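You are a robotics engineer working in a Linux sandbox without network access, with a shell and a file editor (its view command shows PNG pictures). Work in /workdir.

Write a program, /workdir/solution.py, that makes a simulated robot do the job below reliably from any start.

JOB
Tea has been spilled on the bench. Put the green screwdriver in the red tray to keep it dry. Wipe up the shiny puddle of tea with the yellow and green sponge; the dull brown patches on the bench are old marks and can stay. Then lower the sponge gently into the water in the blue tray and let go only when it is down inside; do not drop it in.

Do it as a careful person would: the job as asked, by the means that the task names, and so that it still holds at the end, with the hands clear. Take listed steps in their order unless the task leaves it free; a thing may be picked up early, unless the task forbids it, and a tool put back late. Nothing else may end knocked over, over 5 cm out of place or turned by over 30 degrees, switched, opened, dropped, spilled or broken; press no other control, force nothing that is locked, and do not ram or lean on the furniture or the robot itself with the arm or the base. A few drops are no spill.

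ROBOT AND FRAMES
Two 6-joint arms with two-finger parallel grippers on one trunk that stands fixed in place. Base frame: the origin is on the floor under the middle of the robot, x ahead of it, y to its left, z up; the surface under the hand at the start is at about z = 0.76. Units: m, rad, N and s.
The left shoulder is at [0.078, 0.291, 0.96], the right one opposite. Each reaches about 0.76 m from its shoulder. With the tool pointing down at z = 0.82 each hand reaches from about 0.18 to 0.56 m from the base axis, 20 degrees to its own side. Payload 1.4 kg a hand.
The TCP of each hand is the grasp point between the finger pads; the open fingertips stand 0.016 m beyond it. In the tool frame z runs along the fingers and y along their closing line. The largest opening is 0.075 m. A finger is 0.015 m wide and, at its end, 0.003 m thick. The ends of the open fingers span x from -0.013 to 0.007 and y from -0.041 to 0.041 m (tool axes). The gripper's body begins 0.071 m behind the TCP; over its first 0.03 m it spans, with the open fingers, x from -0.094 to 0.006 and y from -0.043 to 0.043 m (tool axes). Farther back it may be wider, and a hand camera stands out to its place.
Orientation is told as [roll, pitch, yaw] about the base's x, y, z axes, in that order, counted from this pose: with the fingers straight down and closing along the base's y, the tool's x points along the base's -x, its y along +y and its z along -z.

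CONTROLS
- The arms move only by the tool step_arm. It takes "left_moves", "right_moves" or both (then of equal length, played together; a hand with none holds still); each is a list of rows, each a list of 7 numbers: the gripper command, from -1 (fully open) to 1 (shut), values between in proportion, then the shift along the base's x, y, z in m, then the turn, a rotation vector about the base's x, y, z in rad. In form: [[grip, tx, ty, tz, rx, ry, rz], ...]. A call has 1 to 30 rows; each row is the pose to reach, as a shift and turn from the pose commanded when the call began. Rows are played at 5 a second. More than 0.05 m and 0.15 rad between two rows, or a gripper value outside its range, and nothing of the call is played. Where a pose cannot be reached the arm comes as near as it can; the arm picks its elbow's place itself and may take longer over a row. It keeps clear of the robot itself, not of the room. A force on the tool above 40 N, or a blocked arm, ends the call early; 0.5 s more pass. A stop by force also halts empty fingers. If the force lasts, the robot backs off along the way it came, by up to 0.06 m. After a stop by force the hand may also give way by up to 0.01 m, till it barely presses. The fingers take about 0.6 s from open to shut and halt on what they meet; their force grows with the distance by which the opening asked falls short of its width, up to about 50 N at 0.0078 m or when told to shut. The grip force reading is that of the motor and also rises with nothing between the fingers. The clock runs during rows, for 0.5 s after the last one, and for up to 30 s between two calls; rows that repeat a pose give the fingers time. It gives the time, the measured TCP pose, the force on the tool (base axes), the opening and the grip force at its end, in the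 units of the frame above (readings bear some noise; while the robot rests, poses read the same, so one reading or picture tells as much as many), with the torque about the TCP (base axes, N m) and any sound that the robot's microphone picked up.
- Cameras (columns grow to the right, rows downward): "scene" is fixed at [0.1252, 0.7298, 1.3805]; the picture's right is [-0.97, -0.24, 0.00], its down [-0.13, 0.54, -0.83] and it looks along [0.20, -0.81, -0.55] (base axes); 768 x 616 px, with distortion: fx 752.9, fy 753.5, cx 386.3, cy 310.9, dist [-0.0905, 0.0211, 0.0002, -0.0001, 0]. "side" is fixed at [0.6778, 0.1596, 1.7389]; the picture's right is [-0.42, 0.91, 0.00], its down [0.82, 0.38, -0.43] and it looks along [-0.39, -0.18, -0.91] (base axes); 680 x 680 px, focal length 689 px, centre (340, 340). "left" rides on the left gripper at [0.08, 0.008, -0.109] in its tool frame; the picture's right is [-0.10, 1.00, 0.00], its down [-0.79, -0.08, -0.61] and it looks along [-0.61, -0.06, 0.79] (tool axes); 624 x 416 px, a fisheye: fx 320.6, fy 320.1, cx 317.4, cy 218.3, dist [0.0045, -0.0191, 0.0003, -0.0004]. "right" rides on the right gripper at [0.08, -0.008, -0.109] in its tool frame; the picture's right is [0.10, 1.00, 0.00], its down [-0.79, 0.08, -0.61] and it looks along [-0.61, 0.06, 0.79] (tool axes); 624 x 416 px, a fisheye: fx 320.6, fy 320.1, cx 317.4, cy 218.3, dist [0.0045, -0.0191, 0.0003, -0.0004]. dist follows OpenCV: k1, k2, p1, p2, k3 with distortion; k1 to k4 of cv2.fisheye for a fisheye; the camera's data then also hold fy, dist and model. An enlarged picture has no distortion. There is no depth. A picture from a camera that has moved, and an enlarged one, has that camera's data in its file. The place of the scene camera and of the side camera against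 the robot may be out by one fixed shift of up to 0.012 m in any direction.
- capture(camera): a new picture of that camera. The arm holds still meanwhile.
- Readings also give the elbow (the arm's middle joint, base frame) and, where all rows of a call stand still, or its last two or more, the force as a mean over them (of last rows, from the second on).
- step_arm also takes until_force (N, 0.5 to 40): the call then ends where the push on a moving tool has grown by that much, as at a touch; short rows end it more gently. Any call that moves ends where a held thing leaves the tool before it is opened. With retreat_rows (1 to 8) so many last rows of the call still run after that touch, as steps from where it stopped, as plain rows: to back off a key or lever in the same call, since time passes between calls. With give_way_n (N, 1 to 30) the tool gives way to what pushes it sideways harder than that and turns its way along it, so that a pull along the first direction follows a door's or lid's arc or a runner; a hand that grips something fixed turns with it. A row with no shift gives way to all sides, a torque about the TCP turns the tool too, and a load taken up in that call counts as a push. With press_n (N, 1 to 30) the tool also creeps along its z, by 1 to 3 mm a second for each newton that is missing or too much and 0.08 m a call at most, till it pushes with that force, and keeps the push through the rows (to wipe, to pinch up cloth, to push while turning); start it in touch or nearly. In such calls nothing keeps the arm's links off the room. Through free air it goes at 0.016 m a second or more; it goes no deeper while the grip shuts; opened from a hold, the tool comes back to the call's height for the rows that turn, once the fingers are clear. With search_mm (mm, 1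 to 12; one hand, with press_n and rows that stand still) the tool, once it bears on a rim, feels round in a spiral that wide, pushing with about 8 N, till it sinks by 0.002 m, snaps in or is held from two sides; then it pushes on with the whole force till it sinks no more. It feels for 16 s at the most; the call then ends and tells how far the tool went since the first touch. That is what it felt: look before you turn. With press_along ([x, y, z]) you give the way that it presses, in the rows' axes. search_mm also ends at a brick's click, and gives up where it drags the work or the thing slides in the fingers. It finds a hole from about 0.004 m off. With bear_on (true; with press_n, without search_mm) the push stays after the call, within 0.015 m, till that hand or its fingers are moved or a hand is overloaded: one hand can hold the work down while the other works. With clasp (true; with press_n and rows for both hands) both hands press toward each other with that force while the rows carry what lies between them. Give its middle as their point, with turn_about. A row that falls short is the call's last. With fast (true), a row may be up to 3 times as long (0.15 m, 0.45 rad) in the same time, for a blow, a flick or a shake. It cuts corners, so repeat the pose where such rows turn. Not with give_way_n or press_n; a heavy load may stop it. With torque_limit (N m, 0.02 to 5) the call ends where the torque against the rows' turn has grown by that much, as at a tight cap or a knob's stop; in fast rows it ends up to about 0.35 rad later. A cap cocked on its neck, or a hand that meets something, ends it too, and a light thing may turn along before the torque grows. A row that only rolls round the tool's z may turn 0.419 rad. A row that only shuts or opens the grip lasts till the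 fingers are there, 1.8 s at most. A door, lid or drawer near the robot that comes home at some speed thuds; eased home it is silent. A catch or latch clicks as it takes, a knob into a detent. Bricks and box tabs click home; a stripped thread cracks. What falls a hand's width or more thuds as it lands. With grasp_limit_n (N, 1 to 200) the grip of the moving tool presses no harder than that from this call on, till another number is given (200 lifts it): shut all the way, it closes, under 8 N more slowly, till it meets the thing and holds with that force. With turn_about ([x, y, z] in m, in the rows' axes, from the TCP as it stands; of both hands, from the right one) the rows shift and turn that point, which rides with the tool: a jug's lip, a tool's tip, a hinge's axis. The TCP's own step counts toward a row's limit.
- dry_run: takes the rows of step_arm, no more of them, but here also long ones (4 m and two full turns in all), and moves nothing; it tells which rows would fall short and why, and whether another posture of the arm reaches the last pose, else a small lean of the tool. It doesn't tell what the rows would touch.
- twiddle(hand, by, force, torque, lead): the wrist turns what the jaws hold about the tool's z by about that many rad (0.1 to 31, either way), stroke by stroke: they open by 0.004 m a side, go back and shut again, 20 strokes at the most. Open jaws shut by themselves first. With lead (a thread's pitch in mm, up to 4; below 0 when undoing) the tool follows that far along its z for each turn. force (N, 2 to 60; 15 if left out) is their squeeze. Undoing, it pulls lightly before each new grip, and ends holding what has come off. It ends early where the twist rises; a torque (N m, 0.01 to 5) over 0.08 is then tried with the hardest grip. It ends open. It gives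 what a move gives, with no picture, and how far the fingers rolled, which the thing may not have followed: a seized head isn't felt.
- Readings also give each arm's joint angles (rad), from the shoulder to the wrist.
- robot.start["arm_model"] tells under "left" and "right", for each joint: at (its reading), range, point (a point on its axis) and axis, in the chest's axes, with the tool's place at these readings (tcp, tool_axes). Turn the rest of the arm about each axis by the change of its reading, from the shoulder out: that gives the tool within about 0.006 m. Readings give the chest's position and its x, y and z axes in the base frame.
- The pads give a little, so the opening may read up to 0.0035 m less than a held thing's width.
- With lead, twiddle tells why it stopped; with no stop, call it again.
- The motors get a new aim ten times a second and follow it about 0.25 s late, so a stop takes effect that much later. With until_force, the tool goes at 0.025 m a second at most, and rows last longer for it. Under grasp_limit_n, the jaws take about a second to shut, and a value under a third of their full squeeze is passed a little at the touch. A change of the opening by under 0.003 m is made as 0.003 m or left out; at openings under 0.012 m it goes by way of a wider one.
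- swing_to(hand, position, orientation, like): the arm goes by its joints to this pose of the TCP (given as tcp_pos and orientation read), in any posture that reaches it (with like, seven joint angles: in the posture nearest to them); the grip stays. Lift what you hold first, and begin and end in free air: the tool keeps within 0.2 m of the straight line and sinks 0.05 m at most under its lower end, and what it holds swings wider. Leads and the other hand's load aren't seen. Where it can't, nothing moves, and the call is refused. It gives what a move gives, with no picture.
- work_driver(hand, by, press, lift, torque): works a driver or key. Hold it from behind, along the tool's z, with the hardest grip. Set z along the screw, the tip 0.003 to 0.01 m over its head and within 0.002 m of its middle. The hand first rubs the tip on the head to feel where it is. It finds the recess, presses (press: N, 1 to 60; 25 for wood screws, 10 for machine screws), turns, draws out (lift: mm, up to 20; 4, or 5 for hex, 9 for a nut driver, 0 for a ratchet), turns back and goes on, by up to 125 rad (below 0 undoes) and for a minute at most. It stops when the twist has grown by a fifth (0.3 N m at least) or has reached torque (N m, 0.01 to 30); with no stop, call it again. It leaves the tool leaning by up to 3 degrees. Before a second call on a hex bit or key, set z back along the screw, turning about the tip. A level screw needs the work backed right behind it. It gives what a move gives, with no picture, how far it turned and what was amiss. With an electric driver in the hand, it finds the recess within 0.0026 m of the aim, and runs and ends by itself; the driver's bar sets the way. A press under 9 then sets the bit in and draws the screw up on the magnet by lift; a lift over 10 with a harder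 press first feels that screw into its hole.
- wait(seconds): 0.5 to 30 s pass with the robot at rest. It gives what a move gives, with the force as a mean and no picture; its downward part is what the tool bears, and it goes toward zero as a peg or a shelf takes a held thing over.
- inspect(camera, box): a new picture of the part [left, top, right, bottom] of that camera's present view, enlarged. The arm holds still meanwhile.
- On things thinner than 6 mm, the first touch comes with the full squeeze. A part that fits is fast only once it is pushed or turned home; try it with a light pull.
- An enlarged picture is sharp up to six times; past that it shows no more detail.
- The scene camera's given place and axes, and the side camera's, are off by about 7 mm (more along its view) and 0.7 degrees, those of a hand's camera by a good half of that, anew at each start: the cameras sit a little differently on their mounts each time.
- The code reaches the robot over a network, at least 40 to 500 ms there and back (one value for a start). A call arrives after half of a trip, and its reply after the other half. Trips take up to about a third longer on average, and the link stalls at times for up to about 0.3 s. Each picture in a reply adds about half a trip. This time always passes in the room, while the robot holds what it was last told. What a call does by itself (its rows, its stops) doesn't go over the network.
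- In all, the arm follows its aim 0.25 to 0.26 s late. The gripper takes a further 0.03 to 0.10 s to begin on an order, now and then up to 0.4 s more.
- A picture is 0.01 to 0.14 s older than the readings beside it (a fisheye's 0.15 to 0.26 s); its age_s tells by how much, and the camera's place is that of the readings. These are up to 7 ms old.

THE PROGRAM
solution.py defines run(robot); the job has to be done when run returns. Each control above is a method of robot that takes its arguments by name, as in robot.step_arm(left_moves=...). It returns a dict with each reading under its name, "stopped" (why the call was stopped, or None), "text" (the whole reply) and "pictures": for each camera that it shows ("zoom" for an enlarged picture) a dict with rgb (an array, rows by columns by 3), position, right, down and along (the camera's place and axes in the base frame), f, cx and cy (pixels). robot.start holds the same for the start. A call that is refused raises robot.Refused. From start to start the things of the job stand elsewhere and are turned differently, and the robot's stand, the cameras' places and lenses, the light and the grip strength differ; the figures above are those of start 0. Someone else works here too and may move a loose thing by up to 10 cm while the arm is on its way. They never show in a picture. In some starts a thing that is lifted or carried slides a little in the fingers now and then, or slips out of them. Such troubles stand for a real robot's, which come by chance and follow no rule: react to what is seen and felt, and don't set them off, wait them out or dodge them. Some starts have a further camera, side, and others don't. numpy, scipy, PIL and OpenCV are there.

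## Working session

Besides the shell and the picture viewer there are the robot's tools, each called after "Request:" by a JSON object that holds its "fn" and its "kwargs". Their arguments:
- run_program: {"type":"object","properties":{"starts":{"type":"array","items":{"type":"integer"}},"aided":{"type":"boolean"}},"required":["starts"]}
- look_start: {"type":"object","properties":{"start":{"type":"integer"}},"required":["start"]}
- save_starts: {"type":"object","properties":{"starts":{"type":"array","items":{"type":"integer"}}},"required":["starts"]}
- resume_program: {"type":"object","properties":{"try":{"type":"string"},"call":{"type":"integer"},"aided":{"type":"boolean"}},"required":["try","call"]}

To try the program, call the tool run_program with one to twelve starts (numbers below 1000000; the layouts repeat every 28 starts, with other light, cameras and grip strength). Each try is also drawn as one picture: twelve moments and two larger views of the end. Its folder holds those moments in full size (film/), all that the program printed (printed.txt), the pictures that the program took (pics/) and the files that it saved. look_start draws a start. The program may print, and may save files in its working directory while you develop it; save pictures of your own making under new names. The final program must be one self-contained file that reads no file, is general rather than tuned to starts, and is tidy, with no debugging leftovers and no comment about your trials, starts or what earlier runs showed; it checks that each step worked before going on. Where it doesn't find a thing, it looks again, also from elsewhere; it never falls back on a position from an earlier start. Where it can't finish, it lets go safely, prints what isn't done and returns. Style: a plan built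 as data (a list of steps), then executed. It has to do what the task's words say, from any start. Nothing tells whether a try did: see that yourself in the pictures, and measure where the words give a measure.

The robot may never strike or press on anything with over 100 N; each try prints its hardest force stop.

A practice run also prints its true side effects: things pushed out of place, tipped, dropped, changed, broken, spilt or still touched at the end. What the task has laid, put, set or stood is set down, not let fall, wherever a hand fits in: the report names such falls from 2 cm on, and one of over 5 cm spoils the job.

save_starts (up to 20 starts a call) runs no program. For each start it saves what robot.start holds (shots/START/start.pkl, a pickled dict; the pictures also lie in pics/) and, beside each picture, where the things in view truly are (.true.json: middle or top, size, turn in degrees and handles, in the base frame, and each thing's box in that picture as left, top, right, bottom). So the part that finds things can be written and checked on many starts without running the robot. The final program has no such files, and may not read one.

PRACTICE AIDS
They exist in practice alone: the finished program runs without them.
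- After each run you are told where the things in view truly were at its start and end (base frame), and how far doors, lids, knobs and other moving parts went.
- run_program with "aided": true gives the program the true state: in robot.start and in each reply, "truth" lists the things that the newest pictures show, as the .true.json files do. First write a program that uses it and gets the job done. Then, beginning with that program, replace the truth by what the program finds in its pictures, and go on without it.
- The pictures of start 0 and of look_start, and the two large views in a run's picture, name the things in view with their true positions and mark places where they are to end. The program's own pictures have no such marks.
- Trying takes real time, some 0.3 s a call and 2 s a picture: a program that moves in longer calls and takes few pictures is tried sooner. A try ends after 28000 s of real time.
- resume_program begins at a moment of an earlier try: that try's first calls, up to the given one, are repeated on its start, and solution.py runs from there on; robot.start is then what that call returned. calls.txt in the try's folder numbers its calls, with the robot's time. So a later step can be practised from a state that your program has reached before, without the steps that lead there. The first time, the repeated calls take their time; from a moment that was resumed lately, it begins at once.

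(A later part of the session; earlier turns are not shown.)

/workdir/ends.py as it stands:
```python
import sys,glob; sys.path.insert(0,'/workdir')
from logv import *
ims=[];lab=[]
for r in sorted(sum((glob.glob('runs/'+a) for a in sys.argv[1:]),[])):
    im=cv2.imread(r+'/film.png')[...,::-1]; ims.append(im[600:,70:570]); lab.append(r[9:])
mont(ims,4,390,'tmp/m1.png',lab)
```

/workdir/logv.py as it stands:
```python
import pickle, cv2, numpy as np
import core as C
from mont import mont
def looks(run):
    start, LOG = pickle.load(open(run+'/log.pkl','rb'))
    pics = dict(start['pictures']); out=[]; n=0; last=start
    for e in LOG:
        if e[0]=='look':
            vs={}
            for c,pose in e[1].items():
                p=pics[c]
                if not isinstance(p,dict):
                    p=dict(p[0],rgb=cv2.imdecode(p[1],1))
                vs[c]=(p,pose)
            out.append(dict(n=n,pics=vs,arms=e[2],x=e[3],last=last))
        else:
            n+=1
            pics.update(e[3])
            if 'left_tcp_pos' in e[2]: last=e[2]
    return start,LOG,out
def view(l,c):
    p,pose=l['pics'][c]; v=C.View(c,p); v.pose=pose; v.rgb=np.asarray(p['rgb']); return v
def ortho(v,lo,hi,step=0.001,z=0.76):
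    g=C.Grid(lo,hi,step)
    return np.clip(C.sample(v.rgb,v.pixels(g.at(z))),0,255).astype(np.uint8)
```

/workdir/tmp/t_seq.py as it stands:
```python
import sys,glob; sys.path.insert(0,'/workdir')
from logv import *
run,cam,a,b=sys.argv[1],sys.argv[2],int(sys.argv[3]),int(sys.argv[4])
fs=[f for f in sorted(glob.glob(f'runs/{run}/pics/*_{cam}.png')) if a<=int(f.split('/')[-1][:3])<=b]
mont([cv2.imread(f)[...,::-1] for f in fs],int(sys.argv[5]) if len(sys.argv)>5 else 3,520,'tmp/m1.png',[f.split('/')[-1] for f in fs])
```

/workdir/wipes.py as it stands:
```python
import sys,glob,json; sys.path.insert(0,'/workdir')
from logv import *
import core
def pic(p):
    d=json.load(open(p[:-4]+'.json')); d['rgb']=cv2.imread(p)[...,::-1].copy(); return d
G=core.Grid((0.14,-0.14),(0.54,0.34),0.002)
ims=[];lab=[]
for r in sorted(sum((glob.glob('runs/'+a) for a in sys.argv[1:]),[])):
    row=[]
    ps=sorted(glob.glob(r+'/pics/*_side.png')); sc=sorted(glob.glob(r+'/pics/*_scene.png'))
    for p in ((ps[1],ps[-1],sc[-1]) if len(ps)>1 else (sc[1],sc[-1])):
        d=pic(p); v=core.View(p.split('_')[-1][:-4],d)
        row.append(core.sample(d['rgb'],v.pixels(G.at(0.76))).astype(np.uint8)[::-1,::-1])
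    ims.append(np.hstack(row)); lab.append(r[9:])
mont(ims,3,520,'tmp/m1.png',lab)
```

Request:
{"fn": "run_program", "kwargs": {"starts": [158,159,160,161,162,163,164,165,166,167]}}

```text
start 158: the program ran to its end; ended at 192 s after 144 calls; force stops 0; side effects: none; picture: runs/029_start158/film.png
truly, at the start (base frame, m): terminal screwdriver middle [0.312, -0.251, 0.768], turned 29.0 degrees; tray reject top [0.59, -0.01, 0.763], turned 0.0 degrees; sponge middle [0.425, 0.201, 0.776]; TO TEST tray middle [0.647, 0.209, 0.78], turned 48.0 degrees; lead plug middle [0.378, -0.131, 0.764], turned to 0.0 degrees (shut 0.0, open 75.0); lead cable middle [0.391, -0.182, 0.763], turned to -0.0 degrees (shut 0.0, open 75.0); output lead middle [0.408, -0.217, 0.763], turned -141.0 degrees; rubber band middle [0.421, -0.229, 0.761], turned -90.0 degrees; wire offcut middle [0.39, -0.277, 0.761], turned -90.0 degrees; wire offcut middle [0.402, -0.276, 0.761], turned -90.0 degrees; wire offcut middle [0.379, -0.291, 0.761], turned -90.0 degrees; crimping pliers middle [0.517, -0.17, 0.766], turned 12.0 degrees; wire offcut middle [0.367, -0.312, 0.761], turned -90.0 degrees; lead plug middle [0.415, -0.301, 0.764], turned to -0.1 degrees (shut 0.0, open 75.0); crimping pliers handle middle [0.521, -0.198, 0.766], turned to 0.0 degrees (shut 0.0, open 32.0); lead plug middle [0.401, -0.337, 0.764], turned to -0.1 degrees (shut 0.0, open 75.0)
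truly, at the end (base frame, m): terminal screwdriver middle [0.581, 0.008, 0.772], turned 137.0 degrees; tray reject top [0.593, -0.01, 0.763], turned 0.0 degrees; sponge middle [0.637, 0.194, 0.78]; TO TEST tray middle [0.647, 0.209, 0.78], turned 48.0 degrees; wire offcut middle [0.36, -0.356, 0.761], turned -90.0 degrees; wire offcut middle [0.367, -0.312, 0.761], turned -90.0 degrees; wire offcut middle [0.379, -0.291, 0.761], turned -90.0 degrees; lead plug middle [0.401, -0.337, 0.764], turned to -0.1 degrees (shut 0.0, open 75.0); wire offcut middle [0.39, -0.277, 0.761], turned -90.0 degrees; wire offcut middle [0.402, -0.276, 0.761], turned -90.0 degrees; lead plug middle [0.415, -0.301, 0.764], turned to -0.1 degrees (shut 0.0, open 75.0); lead cable middle [0.428, -0.352, 0.763], turned to -0.1 degrees (shut 0.0, open 75.0); lead cable middle [0.423, -0.385, 0.763], turned to -0.1 degrees (shut 0.0, open 75.0); wired led driver middle [0.386, -0.456, 0.77], turned 16.0 degrees; wired led driver middle [0.355, -0.477, 0.77], turned 16.0 degrees; wired led driver middle [0.319, -0.488, 0.77], turned 16.0 degrees
truly, parts that move: lead plug turns from 0 (shut) to 75 (open) degrees: 0 at the start, 0 to 0 on the way, 0 at the end; lead cable turns from 0 (shut) to 75 (open) degrees: -0 at the start, -0 to -0 on the way, -0 at the end; lead plug turns from 0 (shut) to 75 (open) degrees: -0.1 at the start, -0.1 to -0.1 on the way, -0.1 at the end; crimping pliers handle turns from 0 (shut) to 32 (open) degrees: 0 at the start, 0 to 0 on the way, 0 at the end; lead plug turns from 0 (shut) to 75 (open) degrees: -0.1 at the start, -0.1 to -0.1 on the way, -0.1 at the end; lead cable turns from 0 (shut) to 75 (open) degrees: -0.1 at the start, -0.1 to -0.1 on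 the way, -0.1 at the end; lead cable turns from 0 (shut) to 75 (open) degrees: -0.1 at the start, -0.1 to -0.1 on the way, -0.1 at the end; lead cable turns from 0 (shut) to 75 (open) degrees: -0 at the start, -0 to -0 on the way, -0 at the end
Done: find the things and the puddle
Done: put the screwdriver in the red tray
Done: look the bench over again
Done: wipe up the tea with the sponge
Done: lower the sponge into the water in the blue tray
Done: draw the hands clear and check the trays

start 159: the program ran to its end; ended at 205 s after 126 calls; force stops 0; side effects: none; picture: runs/029_start159/film.png
truly, at the start (base frame, m): terminal screwdriver middle [0.288, -0.267, 0.768], turned -47.0 degrees; tray reject top [0.507, -0.012, 0.763], turned 175.0 degrees; sponge middle [0.275, 0.207, 0.776]; TO TEST tray middle [0.471, 0.214, 0.78], turned -82.0 degrees; lead plug middle [0.328, -0.131, 0.764], turned to 0.0 degrees (shut 0.0, open 75.0); lead cable middle [0.341, -0.182, 0.763], turned to -0.0 degrees (shut 0.0, open 75.0); output lead middle [0.358, -0.217, 0.763], turned -141.0 degrees; rubber band middle [0.371, -0.229, 0.761], turned -90.0 degrees; crimping pliers middle [0.467, -0.17, 0.766], turned 12.0 degrees; REJECT tray middle [0.507, -0.012, 0.78], turned 175.0 degrees; wire offcut middle [0.34, -0.277, 0.761], turned -90.0 degrees; wire offcut middle [0.352, -0.276, 0.761], turned -90.0 degrees; crimping pliers handle middle [0.471, -0.198, 0.766], turned to 0.0 degrees (shut 0.0, open 32.0); wire offcut middle [0.329, -0.291, 0.761], turned -90.0 degrees; lead plug middle [0.365, -0.301, 0.764], turned to -0.1 degrees (shut 0.0, open 75.0); wire offcut middle [0.317, -0.312, 0.761], turned -90.0 degrees
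truly, at the end (base frame, m): terminal screwdriver middle [0.514, -0.01, 0.772], turned -36.0 degrees; tray reject top [0.507, -0.012, 0.763], turned 175.0 degrees; sponge middle [0.475, 0.221, 0.78]; TO TEST tray middle [0.471, 0.214, 0.78], turned -82.0 degrees; wire offcut middle [0.317, -0.312, 0.761], turned -90.0 degrees; wire offcut middle [0.31, -0.356, 0.761], turned -90.0 degrees; wire offcut middle [0.329, -0.291, 0.761], turned -90.0 degrees; lead plug middle [0.351, -0.337, 0.764], turned to -0.1 degrees (shut 0.0, open 75.0); wire offcut middle [0.34, -0.277, 0.761], turned -90.0 degrees; lead plug middle [0.365, -0.301, 0.764], turned to -0.1 degrees (shut 0.0, open 75.0); wire offcut middle [0.352, -0.276, 0.761], turned -90.0 degrees; lead cable middle [0.378, -0.352, 0.763], turned to -0.1 degrees (shut 0.0, open 75.0); lead cable middle [0.373, -0.385, 0.763], turned to -0.1 degrees (shut 0.0, open 75.0); output lead middle [0.399, -0.347, 0.762], turned -10.0 degrees; output lead middle [0.391, -0.389, 0.762], turned -153.0 degrees; lead plug middle [0.375, -0.42, 0.764], turned to -0.0 degrees (shut 0.0, open 75.0)
truly, parts that move: lead plug turns from 0 (shut) to 75 (open) degrees: 0 at the start, 0 to 0 on the way, 0 at the end; lead cable turns from 0 (shut) to 75 (open) degrees: -0 at the start, -0 to -0 on the way, -0 at the end; crimping pliers handle turns from 0 (shut) to 32 (open) degrees: 0 at the start, 0 to 0 on the way, 0 at the end; lead plug turns from 0 (shut) to 75 (open) degrees: -0.1 at the start, -0.1 to -0.1 on the way, -0.1 at the end; lead plug turns from 0 (shut) to 75 (open) degrees: -0.1 at the start, -0.1 to -0.1 on the way, -0.1 at the end; lead cable turns from 0 (shut) to 75 (open) degrees: -0.1 at the start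, -0.1 to -0.1 on the way, -0.1 at the end; lead cable turns from 0 (shut) to 75 (open) degrees: -0.1 at the start, -0.1 to -0.1 on the way, -0.1 at the end; lead plug turns from 0 (shut) to 75 (open) degrees: -0 at the start, -0 to -0 on the way, -0 at the end
Done: find the things and the puddle
Done: put the screwdriver in the red tray
Done: look the bench over again
Done: wipe up the tea with the sponge
Done: lower the sponge into the water in the blue tray
Done: draw the hands clear and check the trays

start 160: the program ran to its end; ended at 153 s after 127 calls; force stops 0; side effects: none; picture: runs/029_start160/film.png
truly, at the start (base frame, m): terminal screwdriver middle [0.29, -0.332, 0.768], turned 61.0 degrees; tray reject top [0.625, -0.079, 0.763], turned 2.0 degrees; sponge middle [0.361, 0.166, 0.776]; TO TEST tray middle [0.639, 0.164, 0.78], turned -95.0 degrees; lead plug middle [0.378, -0.181, 0.764], turned to 0.0 degrees (shut 0.0, open 75.0); lead cable middle [0.391, -0.232, 0.763], turned to -0.0 degrees (shut 0.0, open 75.0); output lead middle [0.408, -0.267, 0.763], turned -141.0 degrees; rubber band middle [0.421, -0.279, 0.761], turned -90.0 degrees; wire offcut middle [0.39, -0.327, 0.761], turned -90.0 degrees; wire offcut middle [0.402, -0.326, 0.761], turned -90.0 degrees; wire offcut middle [0.379, -0.341, 0.761], turned -90.0 degrees; wire offcut middle [0.367, -0.362, 0.761], turned -90.0 degrees; lead plug middle [0.415, -0.351, 0.764], turned to -0.1 degrees (shut 0.0, open 75.0); crimping pliers middle [0.517, -0.22, 0.766], turned 12.0 degrees; crimping pliers handle middle [0.521, -0.248, 0.766], turned to 0.0 degrees (shut 0.0, open 32.0); lead plug middle [0.401, -0.387, 0.764], turned to -0.1 degrees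 (shut 0.0, open 75.0)
truly, at the end (base frame, m): terminal screwdriver middle [0.645, -0.075, 0.772], turned 2.0 degrees; tray reject top [0.628, -0.078, 0.763], turned 2.0 degrees; sponge middle [0.645, 0.182, 0.78]; TO TEST tray middle [0.639, 0.164, 0.78], turned -95.0 degrees; wire offcut middle [0.367, -0.362, 0.761], turned -90.0 degrees; wire offcut middle [0.379, -0.341, 0.761], turned -90.0 degrees; wire offcut middle [0.39, -0.327, 0.761], turned -90.0 degrees; wire offcut middle [0.402, -0.326, 0.761], turned -90.0 degrees; wire offcut middle [0.36, -0.406, 0.761], turned -90.0 degrees; lead plug middle [0.415, -0.351, 0.764], turned to -0.1 degrees (shut 0.0, open 75.0); output lead middle [0.408, -0.267, 0.763], turned -141.0 degrees; lead plug middle [0.401, -0.387, 0.764], turned to -0.1 degrees (shut 0.0, open 75.0); lead cable middle [0.391, -0.232, 0.763], turned to -0.0 degrees (shut 0.0, open 75.0); rubber band middle [0.421, -0.279, 0.761], turned -90.0 degrees; lead cable middle [0.428, -0.402, 0.763], turned to -0.1 degrees (shut 0.0, open 75.0); lead plug middle [0.378, -0.181, 0.764], turned to 0.0 degrees (shut 0.0, open 75.0)
truly, parts that move: lead plug turns from 0 (shut) to 75 (open) degrees: 0 at the start, 0 to 0 on the way, 0 at the end; lead cable turns from 0 (shut) to 75 (open) degrees: -0 at the start, -0 to -0 on the way, -0 at the end; lead plug turns from 0 (shut) to 75 (open) degrees: -0.1 at the start, -0.1 to -0.1 on the way, -0.1 at the end; crimping pliers handle turns from 0 (shut) to 32 (open) degrees: 0 at the start, 0 to 0 on the way, 0 at the end; lead plug turns from 0 (shut) to 75 (open) degrees: -0.1 at the start, -0.1 to -0.1 on the way, -0.1 at the end; lead cable turns from 0 (shut) to 75 (open) degrees: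 -0 at the start, -0 to -0 on the way, -0 at the end; lead cable turns from 0 (shut) to 75 (open) degrees: -0.1 at the start, -0.1 to -0.1 on the way, -0.1 at the end; lead plug turns from 0 (shut) to 75 (open) degrees: -0.1 at the start, -0.1 to 0 on the way, 0 at the end
Done: find the things and the puddle
Done: put the screwdriver in the red tray
Done: look the bench over again
Done: wipe up the tea with the sponge
Done: lower the sponge into the water in the blue tray
Done: draw the hands clear and check the trays

start 161: the program ran to its end; ended at 170 s after 134 calls; force stops 0; side effects: none; picture: runs/029_start161/film.png
truly, at the start (base frame, m): terminal screwdriver middle [0.247, -0.228, 0.768], turned 43.0 degrees; tray reject top [0.54, 0.04, 0.763], turned 0.0 degrees; sponge middle [0.323, 0.248, 0.776]; TO TEST tray middle [0.576, 0.265, 0.78], turned 107.0 degrees; lead plug middle [0.328, -0.081, 0.764], turned to 0.0 degrees (shut 0.0, open 75.0); lead cable middle [0.341, -0.132, 0.763], turned to -0.0 degrees (shut 0.0, open 75.0); output lead middle [0.358, -0.167, 0.763], turned -141.0 degrees; rubber band middle [0.371, -0.179, 0.761], turned -90.0 degrees; wire offcut middle [0.341, -0.226, 0.761], turned -90.0 degrees; wire offcut middle [0.352, -0.226, 0.761], turned -90.0 degrees; wire offcut middle [0.329, -0.241, 0.761], turned -90.0 degrees; crimping pliers middle [0.467, -0.12, 0.766], turned 12.0 degrees; wire offcut middle [0.317, -0.262, 0.761], turned -90.0 degrees; crimping pliers handle middle [0.471, -0.148, 0.766], turned to 0.0 degrees (shut 0.0, open 32.0); lead plug middle [0.365, -0.25, 0.764], turned to -0.1 degrees (shut 0.0, open 75.0); lead plug middle [0.351, -0.287, 0.764], turned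 to -0.1 degrees (shut 0.0, open 75.0)
truly, at the end (base frame, m): terminal screwdriver middle [0.531, 0.056, 0.772], turned 134.0 degrees; tray reject top [0.544, 0.042, 0.763], turned 0.0 degrees; sponge middle [0.575, 0.281, 0.78]; TO TEST tray middle [0.576, 0.265, 0.78], turned 107.0 degrees; wire offcut middle [0.31, -0.305, 0.761], turned -90.0 degrees; lead plug middle [0.351, -0.287, 0.764], turned to -0.1 degrees (shut 0.0, open 75.0); wire offcut middle [0.317, -0.262, 0.761], turned -90.0 degrees; wired led driver middle [0.336, -0.406, 0.77], turned 16.0 degrees; lead cable middle [0.373, -0.335, 0.763], turned to -0.1 degrees (shut 0.0, open 75.0); terminal release button middle [0.335, -0.431, 0.779], slid to -0.0 (shut 0.0, open 0.002); lead cable middle [0.378, -0.302, 0.763], turned to -0.1 degrees (shut 0.0, open 75.0); lead plug middle [0.375, -0.37, 0.764], turned to -0.0 degrees (shut 0.0, open 75.0); wired led driver middle [0.305, -0.427, 0.77], turned 16.0 degrees; wire offcut middle [0.329, -0.241, 0.761], turned -90.0 degrees; output lead middle [0.391, -0.339, 0.762], turned -153.0 degrees; lead plug middle [0.365, -0.25, 0.764], turned to -0.1 degrees (shut 0.0, open 75.0)
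truly, parts that move: lead plug turns from 0 (shut) to 75 (open) degrees: 0 at the start, 0 to 0 on the way, 0 at the end; lead cable turns from 0 (shut) to 75 (open) degrees: -0 at the start, -0 to -0 on the way, -0 at the end; crimping pliers handle turns from 0 (shut) to 32 (open) degrees: 0 at the start, 0 to 0 on the way, 0 at the end; lead plug turns from 0 (shut) to 75 (open) degrees: -0.1 at the start, -0.1 to -0.1 on the way, -0.1 at the end; lead plug turns from 0 (shut) to 75 (open) degrees: -0.1 at the start, -0.1 to -0.1 on the way, -0.1 at the end; terminal release button slides from 0 (shut) to 2 (open) mm: -0 at the start, -0 to -0 on the way, -0 at the end; lead cable turns from 0 (shut) to 75 (open) degrees: -0.1 at the start, -0.1 to -0.1 on the way, -0.1 at the end; lead plug turns from 0 (shut) to 75 (open) degrees: -0 at the start, -0 to -0 on the way, -0 at the end
Done: find the things and the puddle
Done: put the screwdriver in the red tray
Done: look the bench over again
Done: wipe up the tea with the sponge
Done: lower the sponge into the water in the blue tray
Done: draw the hands clear and check the trays

start 162: the program ran to its end; ended at 164 s after 133 calls; force stops 0; side effects: none; picture: runs/029_start162/film.png
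truly, at the start (base frame, m): terminal screwdriver middle [0.317, -0.302, 0.768], turned 152.0 degrees; tray reject top [0.575, 0.015, 0.763], turned -4.0 degrees; sponge middle [0.368, 0.201, 0.776]; TO TEST tray middle [0.603, 0.21, 0.78], turned -12.0 degrees; lead plug middle [0.378, -0.131, 0.764], turned to 0.0 degrees (shut 0.0, open 75.0); lead cable middle [0.391, -0.182, 0.763], turned to -0.0 degrees (shut 0.0, open 75.0); output lead middle [0.408, -0.217, 0.763], turned -141.0 degrees; rubber band middle [0.421, -0.229, 0.761], turned -90.0 degrees; wire offcut middle [0.39, -0.277, 0.761], turned -90.0 degrees; wire offcut middle [0.402, -0.276, 0.761], turned -90.0 degrees; wire offcut middle [0.379, -0.291, 0.761], turned -90.0 degrees; wire offcut middle [0.367, -0.312, 0.761], turned -90.0 degrees; lead plug middle [0.415, -0.301, 0.764], turned to -0.1 degrees (shut 0.0, open 75.0); crimping pliers middle [0.517, -0.17, 0.766], turned 12.0 degrees; crimping pliers handle middle [0.521, -0.198, 0.766], turned to 0.0 degrees (shut 0.0, open 32.0); lead plug middle [0.401, -0.337, 0.764], turned to -0.1 degrees (shut 0.0, open 75.0)
truly, at the end (base frame, m): terminal screwdriver middle [0.573, 0.042, 0.772], turned 145.0 degrees; tray reject top [0.58, 0.017, 0.763], turned -4.0 degrees; sponge middle [0.601, 0.212, 0.78]; TO TEST tray middle [0.603, 0.21, 0.78], turned -12.0 degrees; wire offcut middle [0.36, -0.356, 0.761], turned -90.0 degrees; wire offcut middle [0.367, -0.312, 0.761], turned -90.0 degrees; wire offcut middle [0.379, -0.291, 0.761], turned -90.0 degrees; lead plug middle [0.401, -0.337, 0.764], turned to -0.1 degrees (shut 0.0, open 75.0); wire offcut middle [0.39, -0.277, 0.761], turned -90.0 degrees; wire offcut middle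 [0.402, -0.276, 0.761], turned -90.0 degrees; lead plug middle [0.415, -0.301, 0.764], turned to -0.1 degrees (shut 0.0, open 75.0); lead cable middle [0.428, -0.352, 0.763], turned to -0.1 degrees (shut 0.0, open 75.0); lead cable middle [0.423, -0.385, 0.763], turned to -0.1 degrees (shut 0.0, open 75.0); wired led driver middle [0.386, -0.456, 0.77], turned 16.0 degrees; wired led driver middle [0.355, -0.477, 0.77], turned 16.0 degrees; wired led driver middle [0.319, -0.488, 0.77], turned 16.0 degrees
truly, parts that move: lead plug turns from 0 (shut) to 75 (open) degrees: 0 at the start, 0 to 0 on the way, 0 at the end; lead cable turns from 0 (shut) to 75 (open) degrees: -0 at the start, -0 to -0 on the way, -0 at the end; lead plug turns from 0 (shut) to 75 (open) degrees: -0.1 at the start, -0.1 to -0.1 on the way, -0.1 at the end; crimping pliers handle turns from 0 (shut) to 32 (open) degrees: 0 at the start, 0 to 0 on the way, 0 at the end; lead plug turns from 0 (shut) to 75 (open) degrees: -0.1 at the start, -0.1 to -0.1 on the way, -0.1 at the end; lead cable turns from 0 (shut) to 75 (open) degrees: -0.1 at the start, -0.1 to -0.1 on the way, -0.1 at the end; lead cable turns from 0 (shut) to 75 (open) degrees: -0.1 at the start, -0.1 to -0.1 on the way, -0.1 at the end; lead cable turns from 0 (shut) to 75 (open) degrees: -0 at the start, -0 to -0 on the way, -0 at the end
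Done: find the things and the puddle
Done: put the screwdriver in the red tray
Done: look the bench over again
Done: wipe up the tea with the sponge
Done: lower the sponge into the water in the blue tray
Done: draw the hands clear and check the trays

start 163: the program ran to its end; ended at 158 s after 135 calls; force stops 0; side effects: none; picture: runs/029_start163/film.png
truly, at the start (base frame, m): terminal screwdriver middle [0.349, -0.083, 0.768], turned 59.0 degrees; tray reject top [0.679, 0.043, 0.763], turned 177.0 degrees; sponge middle [0.39, 0.303, 0.776]; TO TEST tray middle [0.658, 0.238, 0.78], turned 11.0 degrees; lead plug middle [0.428, -0.081, 0.764], turned to 0.0 degrees (shut 0.0, open 75.0); lead cable middle [0.441, -0.132, 0.763], turned to -0.0 degrees (shut 0.0, open 75.0); output lead middle [0.458, -0.167, 0.763], turned -141.0 degrees; wire offcut middle [0.441, -0.226, 0.761], turned -90.0 degrees; rubber band middle [0.471, -0.179, 0.761], turned -90.0 degrees; wire offcut middle [0.429, -0.241, 0.761], turned -90.0 degrees; wire offcut middle [0.452, -0.226, 0.761], turned -90.0 degrees; wire offcut middle [0.417, -0.262, 0.761], turned -90.0 degrees; lead plug middle [0.465, -0.25, 0.764], turned to -0.1 degrees (shut 0.0, open 75.0); wire offcut middle [0.41, -0.305, 0.761], turned -90.0 degrees; lead plug middle [0.451, -0.287, 0.764], turned to -0.1 degrees (shut 0.0, open 75.0); crimping pliers middle [0.567, -0.12, 0.766], turned 12.0 degrees
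truly, at the end (base frame, m): terminal screwdriver middle [0.685, 0.023, 0.772], turned -152.0 degrees; tray reject top [0.687, 0.041, 0.763], turned 177.0 degrees; sponge middle [0.648, 0.236, 0.78]; TO TEST tray middle [0.658, 0.238, 0.78], turned 11.0 degrees; wired led driver middle [0.334, -0.449, 0.77], turned 15.0 degrees; wired led driver middle [0.369, -0.438, 0.77], turned 16.0 degrees; wire offcut middle [0.41, -0.305, 0.761], turned -90.0 degrees; terminal release button middle [0.333, -0.473, 0.779], slid to -0.0 (shut 0.0, open 0.002); terminal release button middle [0.368, -0.463, 0.779], slid to -0.0 (shut 0.0, open 0.002); wired led driver middle [0.405, -0.427, 0.77], turned 16.0 degrees; wire offcut middle [0.417, -0.262, 0.761], turned -90.0 degrees; terminal release button middle [0.404, -0.452, 0.779], slid to -0.0 (shut 0.0, open 0.002); wired led driver middle [0.436, -0.406, 0.77], turned 16.0 degrees; terminal release button middle [0.435, -0.431, 0.779], slid to -0.0 (shut 0.0, open 0.002); output lead middle [0.343, -0.49, 0.774], turned 15.0 degrees; wire offcut middle [0.429, -0.241, 0.761], turned -90.0 degrees
truly, parts that move: lead plug turns from 0 (shut) to 75 (open) degrees: 0 at the start, 0 to 0 on the way, 0 at the end; lead cable turns from 0 (shut) to 75 (open) degrees: -0 at the start, -0 to -0 on the way, -0 at the end; lead plug turns from 0 (shut) to 75 (open) degrees: -0.1 at the start, -0.1 to -0.1 on the way, -0.1 at the end; lead plug turns from 0 (shut) to 75 (open) degrees: -0.1 at the start, -0.1 to -0.1 on the way, -0.1 at the end; terminal release button slides from 0 (shut) to 2 (open) mm: -0 at the start, -0 to -0 on the way, -0 at the end; crimping pliers handle turns from 0 (shut) to 32 (open) degrees: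 0 at the start, 0 to 0 on the way, 0 at the end; lead plug turns from 0 (shut) to 75 (open) degrees: 0 at the start, 0 to 0 on the way, 0 at the end
Done: find the things and the puddle
Done: put the screwdriver in the red tray
Done: look the bench over again
Done: wipe up the tea with the sponge
Done: lower the sponge into the water in the blue tray
Done: draw the hands clear and check the trays

start 164: the program ran to its end; ended at 156 s after 129 calls; force stops 0; side effects: none; picture: runs/029_start164/film.png
truly, at the start (base frame, m): terminal screwdriver middle [0.291, -0.253, 0.768], turned 88.0 degrees; tray reject top [0.571, -0.021, 0.763], turned 0.0 degrees; sponge middle [0.374, 0.184, 0.776]; TO TEST tray middle [0.573, 0.198, 0.78], turned -157.0 degrees; lead plug middle [0.378, -0.131, 0.764], turned to 0.0 degrees (shut 0.0, open 75.0); lead cable middle [0.391, -0.182, 0.763], turned to -0.0 degrees (shut 0.0, open 75.0); output lead middle [0.408, -0.217, 0.763], turned -141.0 degrees; rubber band middle [0.421, -0.229, 0.761], turned -90.0 degrees; wire offcut middle [0.391, -0.276, 0.761], turned -90.0 degrees; wire offcut middle [0.402, -0.276, 0.761], turned -90.0 degrees; wire offcut middle [0.379, -0.291, 0.761], turned -90.0 degrees; crimping pliers middle [0.517, -0.17, 0.766], turned 12.0 degrees; wire offcut middle [0.367, -0.312, 0.761], turned -90.0 degrees; lead plug middle [0.415, -0.3, 0.764], turned to -0.1 degrees (shut 0.0, open 75.0); crimping pliers handle middle [0.521, -0.198, 0.766], turned to 0.0 degrees (shut 0.0, open 32.0); REJECT tray middle [0.571, -0.021, 0.78], turned 0.0 degrees
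truly, at the end (base frame, m): terminal screwdriver middle [0.59, -0.003, 0.772], turned -11.0 degrees; tray reject top [0.576, -0.018, 0.763], turned 0.0 degrees; sponge middle [0.558, 0.19, 0.78]; TO TEST tray middle [0.573, 0.198, 0.78], turned -157.0 degrees; wire offcut middle [0.36, -0.355, 0.761], turned -90.0 degrees; wire offcut middle [0.367, -0.312, 0.761], turned -90.0 degrees; wire offcut middle [0.379, -0.291, 0.761], turned -90.0 degrees; lead plug middle [0.401, -0.337, 0.764], turned to -0.1 degrees (shut 0.0, open 75.0); wire offcut middle [0.391, -0.276, 0.761], turned -90.0 degrees; wire offcut middle [0.402, -0.276, 0.761], turned -90.0 degrees; lead plug middle [0.415, -0.3, 0.764], turned to -0.1 degrees (shut 0.0, open 75.0); lead cable middle [0.428, -0.352, 0.763], turned to -0.1 degrees (shut 0.0, open 75.0); lead cable middle [0.423, -0.385, 0.763], turned to -0.1 degrees (shut 0.0, open 75.0); wired led driver middle [0.386, -0.456, 0.77], turned 16.0 degrees; wired led driver middle [0.355, -0.477, 0.77], turned 16.0 degrees; wired led driver middle [0.319, -0.488, 0.77], turned 16.0 degrees
truly, parts that move: lead plug turns from 0 (shut) to 75 (open) degrees: 0 at the start, 0 to 0 on the way, 0 at the end; lead cable turns from 0 (shut) to 75 (open) degrees: -0 at the start, -0 to -0 on the way, -0 at the end; lead plug turns from 0 (shut) to 75 (open) degrees: -0.1 at the start, -0.1 to -0.1 on the way, -0.1 at the end; crimping pliers handle turns from 0 (shut) to 32 (open) degrees: 0 at the start, 0 to 0 on the way, 0 at the end; lead plug turns from 0 (shut) to 75 (open) degrees: -0.1 at the start, -0.1 to -0.1 on the way, -0.1 at the end; lead cable turns from 0 (shut) to 75 (open) degrees: -0.1 at the start, -0.1 to -0.1 on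 the way, -0.1 at the end; lead cable turns from 0 (shut) to 75 (open) degrees: -0.1 at the start, -0.1 to -0.1 on the way, -0.1 at the end; lead cable turns from 0 (shut) to 75 (open) degrees: -0 at the start, -0 to -0 on the way, -0 at the end
Done: find the things and the puddle
Done: put the screwdriver in the red tray
Done: look the bench over again
Done: wipe up the tea with the sponge
Done: lower the sponge into the water in the blue tray
Done: draw the hands clear and check the trays

start 165: the program ran to its end; ended at 188 s after 127 calls; force stops 0; side effects: none; picture: runs/029_start165/film.png
truly, at the start (base frame, m): terminal screwdriver middle [0.298, -0.223, 0.768], turned 161.0 degrees; tray reject top [0.576, 0.032, 0.763], turned -172.0 degrees; sponge middle [0.35, 0.279, 0.776]; TO TEST tray middle [0.524, 0.261, 0.78], turned -72.0 degrees; lead plug middle [0.378, -0.081, 0.764], turned to 0.0 degrees (shut 0.0, open 75.0); lead cable middle [0.391, -0.132, 0.763], turned to -0.0 degrees (shut 0.0, open 75.0); output lead middle [0.408, -0.167, 0.763], turned -141.0 degrees; rubber band middle [0.421, -0.179, 0.761], turned -90.0 degrees; wire offcut middle [0.39, -0.227, 0.761], turned -90.0 degrees; wire offcut middle [0.402, -0.226, 0.761], turned -90.0 degrees; wire offcut middle [0.379, -0.241, 0.761], turned -90.0 degrees; wire offcut middle [0.367, -0.262, 0.761], turned -90.0 degrees; lead plug middle [0.415, -0.251, 0.764], turned to -0.1 degrees (shut 0.0, open 75.0); crimping pliers middle [0.517, -0.12, 0.766], turned 12.0 degrees; lead plug middle [0.401, -0.287, 0.764], turned to -0.1 degrees (shut 0.0, open 75.0); wire offcut middle [0.36, -0.306, 0.761], turned -90.0 degrees
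truly, at the end (base frame, m): terminal screwdriver middle [0.557, 0.044, 0.772], turned 141.0 degrees; tray reject top [0.579, 0.033, 0.763], turned -172.0 degrees; sponge middle [0.522, 0.286, 0.78]; TO TEST tray middle [0.524, 0.261, 0.78], turned -72.0 degrees; wire offcut middle [0.36, -0.306, 0.761], turned -90.0 degrees; wired led driver middle [0.319, -0.438, 0.77], turned 16.0 degrees; wire offcut middle [0.367, -0.262, 0.761], turned -90.0 degrees; wired led driver middle [0.355, -0.427, 0.77], turned 16.0 degrees; wired led driver middle [0.284, -0.449, 0.77], turned 15.0 degrees; wired led driver middle [0.386, -0.406, 0.77], turned 16.0 degrees; terminal release button middle [0.318, -0.463, 0.779], slid to -0.0 (shut 0.0, open 0.002); lead plug middle [0.401, -0.287, 0.764], turned to -0.1 degrees (shut 0.0, open 75.0); terminal release button middle [0.385, -0.431, 0.779], slid to -0.0 (shut 0.0, open 0.002); terminal release button middle [0.354, -0.452, 0.779], slid to -0.0 (shut 0.0, open 0.002); wire offcut middle [0.379, -0.241, 0.761], turned -90.0 degrees; terminal release button middle [0.282, -0.473, 0.779], slid to -0.0 (shut 0.0, open 0.002)
truly, parts that move: lead plug turns from 0 (shut) to 75 (open) degrees: 0 at the start, 0 to 0 on the way, 0 at the end; lead cable turns from 0 (shut) to 75 (open) degrees: -0 at the start, -0 to -0 on the way, -0 at the end; lead plug turns from 0 (shut) to 75 (open) degrees: -0.1 at the start, -0.1 to -0.1 on the way, -0.1 at the end; lead plug turns from 0 (shut) to 75 (open) degrees: -0.1 at the start, -0.1 to -0.1 on the way, -0.1 at the end; terminal release button slides from 0 (shut) to 2 (open) mm: -0 at the start, -0 to -0 on the way, -0 at the end; lead plug turns from 0 (shut) to 75 (open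) degrees: -0.1 at the start, -0.1 to 0 on the way, -0.1 at the end; lead cable turns from 0 (shut) to 75 (open) degrees: -0 at the start, -0 to -0 on the way, -0 at the end; lead cable turns from 0 (shut) to 75 (open) degrees: -0.1 at the start, -0.1 to -0.1 on the way, -0.1 at the end
Done: find the things and the puddle
Done: put the screwdriver in the red tray
Done: look the bench over again
Done: wipe up the tea with the sponge
Done: lower the sponge into the water in the blue tray
Done: draw the hands clear and check the trays

start 166: the program ran to its end; ended at 156 s after 124 calls; force stops 0; side effects: none; picture: runs/029_start166/film.png
truly, at the start (base frame, m): terminal screwdriver middle [0.295, -0.276, 0.768], turned -53.0 degrees; tray reject top [0.59, -0.06, 0.763], turned 0.0 degrees; sponge middle [0.386, 0.195, 0.776]; TO TEST tray middle [0.622, 0.157, 0.78], turned 7.0 degrees; lead plug middle [0.378, -0.181, 0.764], turned to 0.0 degrees (shut 0.0, open 75.0); lead cable middle [0.391, -0.232, 0.763], turned to -0.0 degrees (shut 0.0, open 75.0); output lead middle [0.408, -0.267, 0.763], turned -141.0 degrees; rubber band middle [0.421, -0.279, 0.761], turned -90.0 degrees; wire offcut middle [0.391, -0.326, 0.761], turned -90.0 degrees; wire offcut middle [0.402, -0.326, 0.761], turned -90.0 degrees; wire offcut middle [0.379, -0.341, 0.761], turned -90.0 degrees; crimping pliers middle [0.517, -0.22, 0.766], turned 12.0 degrees; wire offcut middle [0.367, -0.362, 0.761], turned -90.0 degrees; crimping pliers handle middle [0.521, -0.248, 0.766], turned to 0.0 degrees (shut 0.0, open 32.0); lead plug middle [0.415, -0.35, 0.764], turned to -0.1 degrees (shut 0.0, open 75.0); REJECT tray middle [0.59, -0.06, 0.78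], turned 0.0 degrees
truly, at the end (base frame, m): terminal screwdriver middle [0.601, -0.052, 0.772], turned -34.0 degrees; tray reject top [0.59, -0.06, 0.763], turned 0.0 degrees; sponge middle [0.619, 0.156, 0.78]; TO TEST tray middle [0.622, 0.157, 0.78], turned 7.0 degrees; wire offcut middle [0.367, -0.362, 0.761], turned -90.0 degrees; wire offcut middle [0.379, -0.341, 0.761], turned -90.0 degrees; wire offcut middle [0.391, -0.326, 0.761], turned -90.0 degrees; wire offcut middle [0.36, -0.405, 0.761], turned -90.0 degrees; wire offcut middle [0.402, -0.326, 0.761], turned -90.0 degrees; lead plug middle [0.401, -0.387, 0.764], turned to -0.1 degrees (shut 0.0, open 75.0); lead plug middle [0.415, -0.35, 0.764], turned to -0.1 degrees (shut 0.0, open 75.0); output lead middle [0.408, -0.267, 0.763], turned -141.0 degrees; lead cable middle [0.391, -0.232, 0.763], turned to -0.0 degrees (shut 0.0, open 75.0); rubber band middle [0.421, -0.279, 0.761], turned -90.0 degrees; lead cable middle [0.428, -0.402, 0.763], turned to -0.1 degrees (shut 0.0, open 75.0); lead plug middle [0.378, -0.181, 0.764], turned to 0.0 degrees (shut 0.0, open 75.0)
truly, parts that move: lead plug turns from 0 (shut) to 75 (open) degrees: 0 at the start, 0 to 0 on the way, 0 at the end; lead cable turns from 0 (shut) to 75 (open) degrees: -0 at the start, -0 to -0 on the way, -0 at the end; crimping pliers handle turns from 0 (shut) to 32 (open) degrees: 0 at the start, 0 to 0 on the way, 0 at the end; lead plug turns from 0 (shut) to 75 (open) degrees: -0.1 at the start, -0.1 to -0.1 on the way, -0.1 at the end; lead plug turns from 0 (shut) to 75 (open) degrees: -0.1 at the start, -0.1 to -0.1 on the way, -0.1 at the end; lead cable turns from 0 (shut) to 75 (open) degrees: -0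 at the start, -0 to -0 on the way, -0 at the end; lead cable turns from 0 (shut) to 75 (open) degrees: -0.1 at the start, -0.1 to -0.1 on the way, -0.1 at the end; flat nose pliers handle turns from 0 (shut) to 32 (open) degrees: -0 at the start, -0 to -0 on the way, -0 at the end
Done: find the things and the puddle
Done: put the screwdriver in the red tray
Done: look the bench over again
Done: wipe up the tea with the sponge
Done: lower the sponge into the water in the blue tray
Done: draw the hands clear and check the trays

start 167: the program ran to its end; ended at 171 s after 141 calls; force stops 0; side effects: none; picture: runs/029_start167/film.png
truly, at the start (base frame, m): terminal screwdriver middle [0.315, -0.182, 0.768], turned -56.0 degrees; tray reject top [0.59, -0.01, 0.763], turned 0.0 degrees; sponge middle [0.337, 0.14, 0.776]; TO TEST tray middle [0.539, 0.195, 0.78], turned 15.0 degrees; wired led driver middle [0.284, -0.499, 0.77], turned 15.0 degrees; wired led driver middle [0.319, -0.488, 0.77], turned 16.0 degrees; wired led driver middle [0.355, -0.477, 0.77], turned 16.0 degrees; output lead middle [0.329, -0.529, 0.774], turned 16.0 degrees; output lead middle [0.292, -0.54, 0.774], turned 15.0 degrees; wired led driver middle [0.386, -0.456, 0.77], turned 16.0 degrees; output lead middle [0.362, -0.52, 0.773], turned 16.0 degrees; output lead middle [0.391, -0.5, 0.774], turned 16.0 degrees; wire offcut middle [0.36, -0.356, 0.761], turned -90.0 degrees; lead cable middle [0.355, -0.556, 0.775], turned to 1.8 degrees (shut 0.0, open 75.0); lead cable middle [0.315, -0.571, 0.773], turned to 1.1 degrees (shut 0.0, open 75.0); lead plug middle [0.425, -0.42, 0.764], turned to -0.0 degrees (shut 0.0, open 75.0)
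truly, at the end (base frame, m): terminal screwdriver middle [0.608, 0.002, 0.772], turned -15.0 degrees; tray reject top [0.595, -0.008, 0.763], turned 0.0 degrees; sponge middle [0.544, 0.195, 0.78]; TO TEST tray middle [0.539, 0.195, 0.78], turned 15.0 degrees; wire offcut middle [0.36, -0.356, 0.761], turned -90.0 degrees; wire offcut middle [0.367, -0.312, 0.761], turned -90.0 degrees; wire offcut middle [0.379, -0.291, 0.761], turned -90.0 degrees; lead plug middle [0.401, -0.337, 0.764], turned to -0.1 degrees (shut 0.0, open 75.0); wire offcut middle [0.39, -0.277, 0.761], turned -90.0 degrees; wire offcut middle [0.402, -0.276, 0.761], turned -90.0 degrees; lead plug middle [0.415, -0.301, 0.764], turned to -0.1 degrees (shut 0.0, open 75.0); lead cable middle [0.428, -0.352, 0.763], turned to -0.1 degrees (shut 0.0, open 75.0); lead cable middle [0.423, -0.385, 0.763], turned to -0.1 degrees (shut 0.0, open 75.0); wired led driver middle [0.386, -0.456, 0.77], turned 16.0 degrees; wired led driver middle [0.355, -0.477, 0.77], turned 16.0 degrees; wired led driver middle [0.319, -0.488, 0.77], turned 16.0 degrees
truly, parts that move: lead cable turns from 0 (shut) to 75 (open) degrees: 1.8 at the start, 1.8 to 1.8 on the way, 1.8 at the end; lead cable turns from 0 (shut) to 75 (open) degrees: 1.1 at the start, 1.1 to 1.1 on the way, 1.1 at the end; lead plug turns from 0 (shut) to 75 (open) degrees: -0 at the start, -0 to -0 on the way, 0 at the end; lead plug turns from 0 (shut) to 75 (open) degrees: -0.1 at the start, -0.1 to -0.1 on the way, -0.1 at the end; lead plug turns from 0 (shut) to 75 (open) degrees: -0.1 at the start, -0.1 to -0.1 on the way, -0.1 at the end; lead cable turns from 0 (shut) to 75 (open) degrees: -0.1 at the start, -0.1 to -0.1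 on the way, -0.1 at the end; lead cable turns from 0 (shut) to 75 (open) degrees: -0.1 at the start, -0.1 to -0.1 on the way, -0.1 at the end; lead plug turns from 0 (shut) to 75 (open) degrees: 0 at the start, 0 to 0 on the way, 0 at the end
Done: find the things and the puddle
Setback: the screwdriver has moved
Done: put the screwdriver in the red tray
Done: look the bench over again
Done: wipe up the tea with the sponge
Done: lower the sponge into the water in the blue tray
Done: draw the hands clear and check the trays
```

```bash
cd /workdir && python3 wipes.py '029_*' && cp tmp/m1.png tmp/m_w.png && python3 ends.py '029_*' && cp tmp/m1.png tmp/m_e.png
```

```text
(no output)
```

View /workdir/tmp/m_w.png

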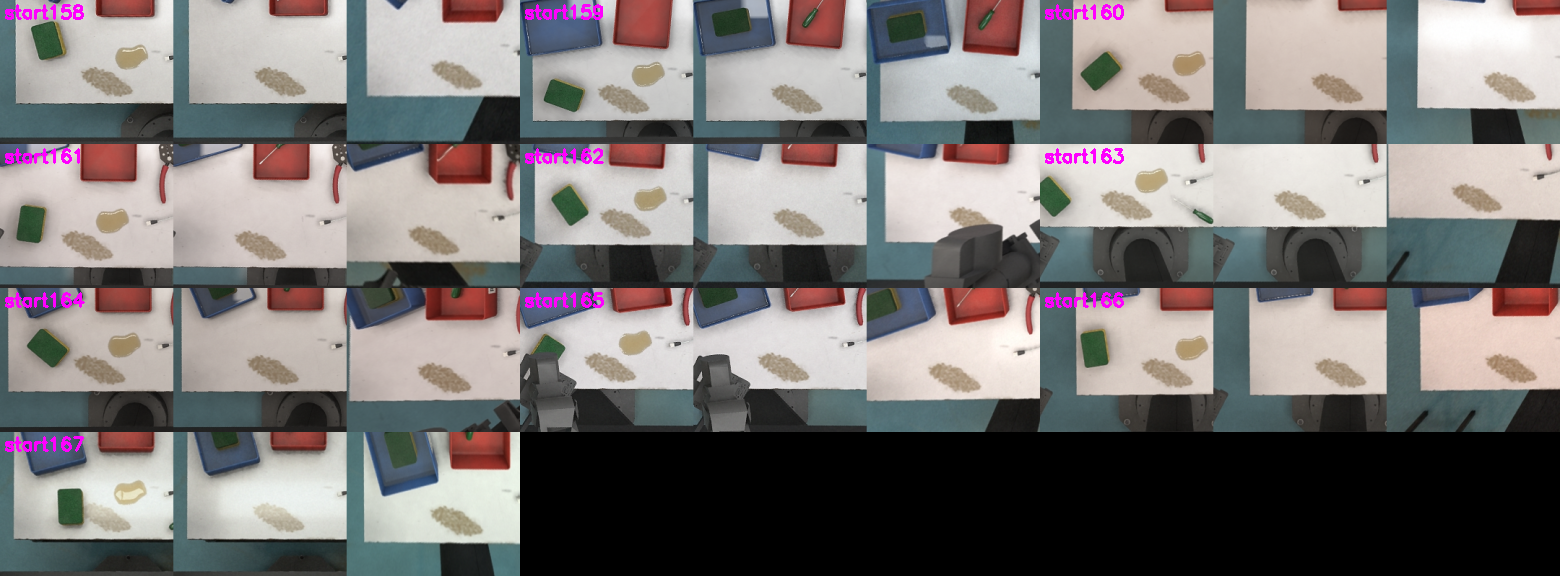

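View /workdir/tmp/m_e.png

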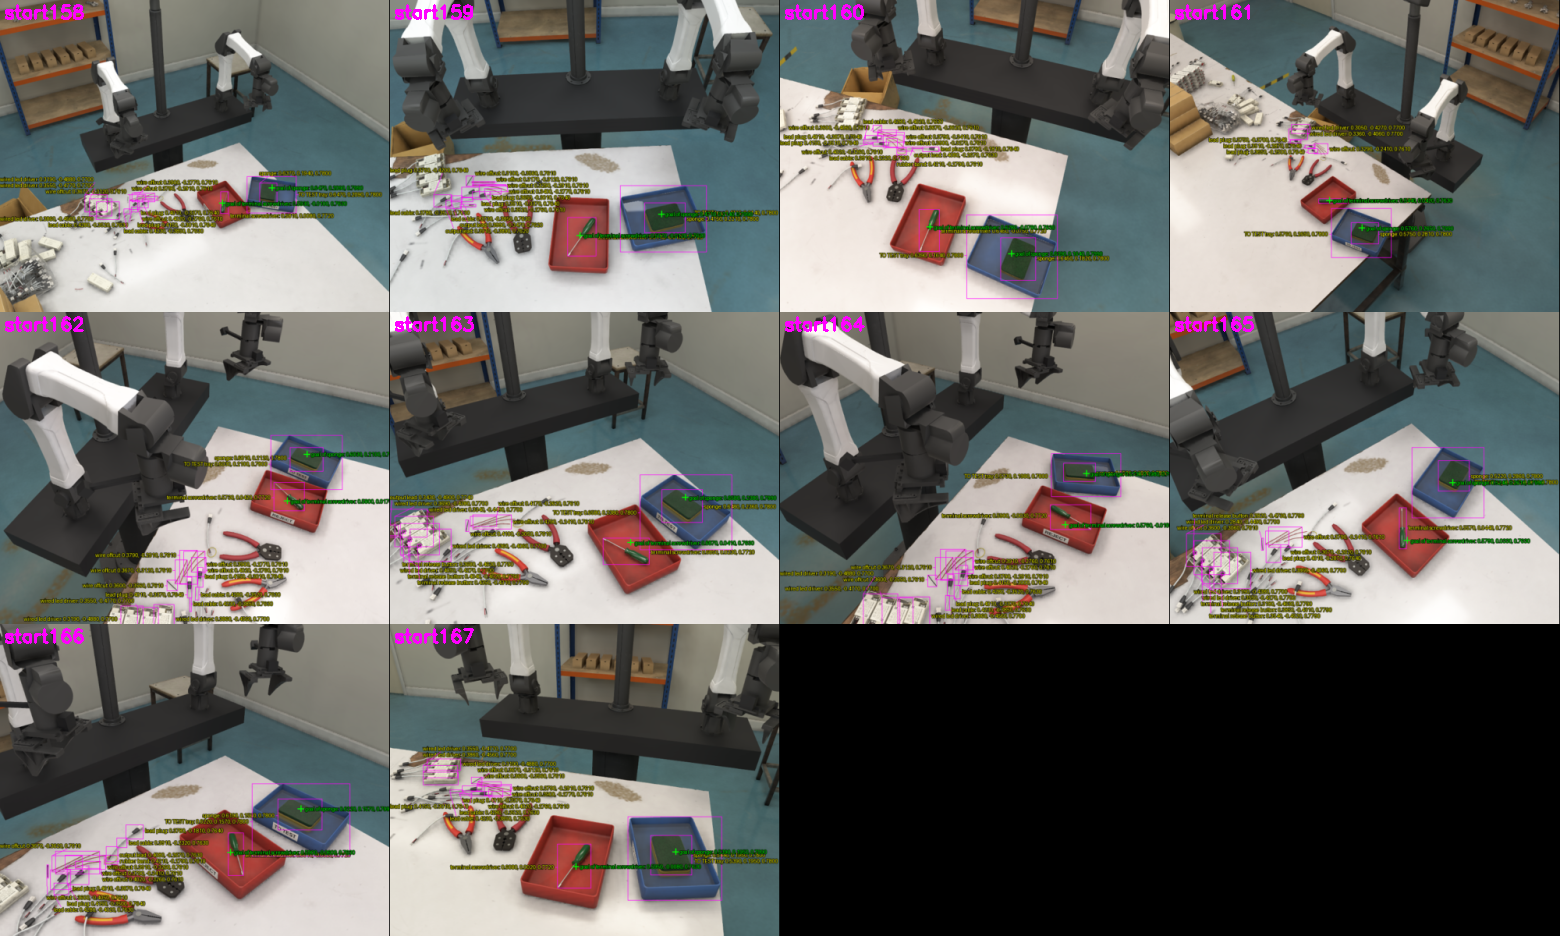

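```bash
cd /workdir && ls runs/029_start167/pics | head -40 | tr '\n' ' '; python3 tmp/t_seq.py 029_start167 right 1 36 3; sed -n 1,30p runs/029_start167/calls.txt | cut -c1-120
```

```text
000_left.json 000_left.png 000_right.json 000_right.png 000_scene.json 000_scene.png 000_side.json 000_side.png 004_scene.json 004_scene.png 005_side.json 005_side.png 006_left.json 006_left.png 007_right.json 007_right.png 012_scene.json 012_scene.png 013_side.json 013_side.png 014_right.json 014_right.png 016_scene.json 016_scene.png 017_side.json 017_side.png 018_right.json 018_right.png 023_scene.json 023_scene.png 024_side.json 024_side.png 025_left.json 025_left.png 026_right.json 026_right.png 031_scene.json 031_scene.png 032_side.json 032_side.png 1 4.5 s step_arm
2 6.5 s step_arm
3 6.6 s capture
4 6.7 s capture
5 6.9 s capture
6 7.0 s capture
7 8.8 s dry_run
8 9.2 s dry_run
9 13.0 s step_arm
10 13.1 s capture
11 13.3 s capture
12 13.4 s capture
13 16.2 s step_arm
14 16.3 s capture
15 16.5 s capture
16 16.6 s capture
17 18.9 s step_arm
18 21.9 s step_arm
19 25.6 s step_arm
20 25.6 s capture
21 25.8 s capture
22 26.0 s capture
23 26.1 s capture
24 27.7 s dry_run
25 28.1 s dry_run
26 32.0 s step_arm
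27 32.1 s capture
28 32.2 s capture
29 32.4 s capture
30 35.0 s step_arm
```

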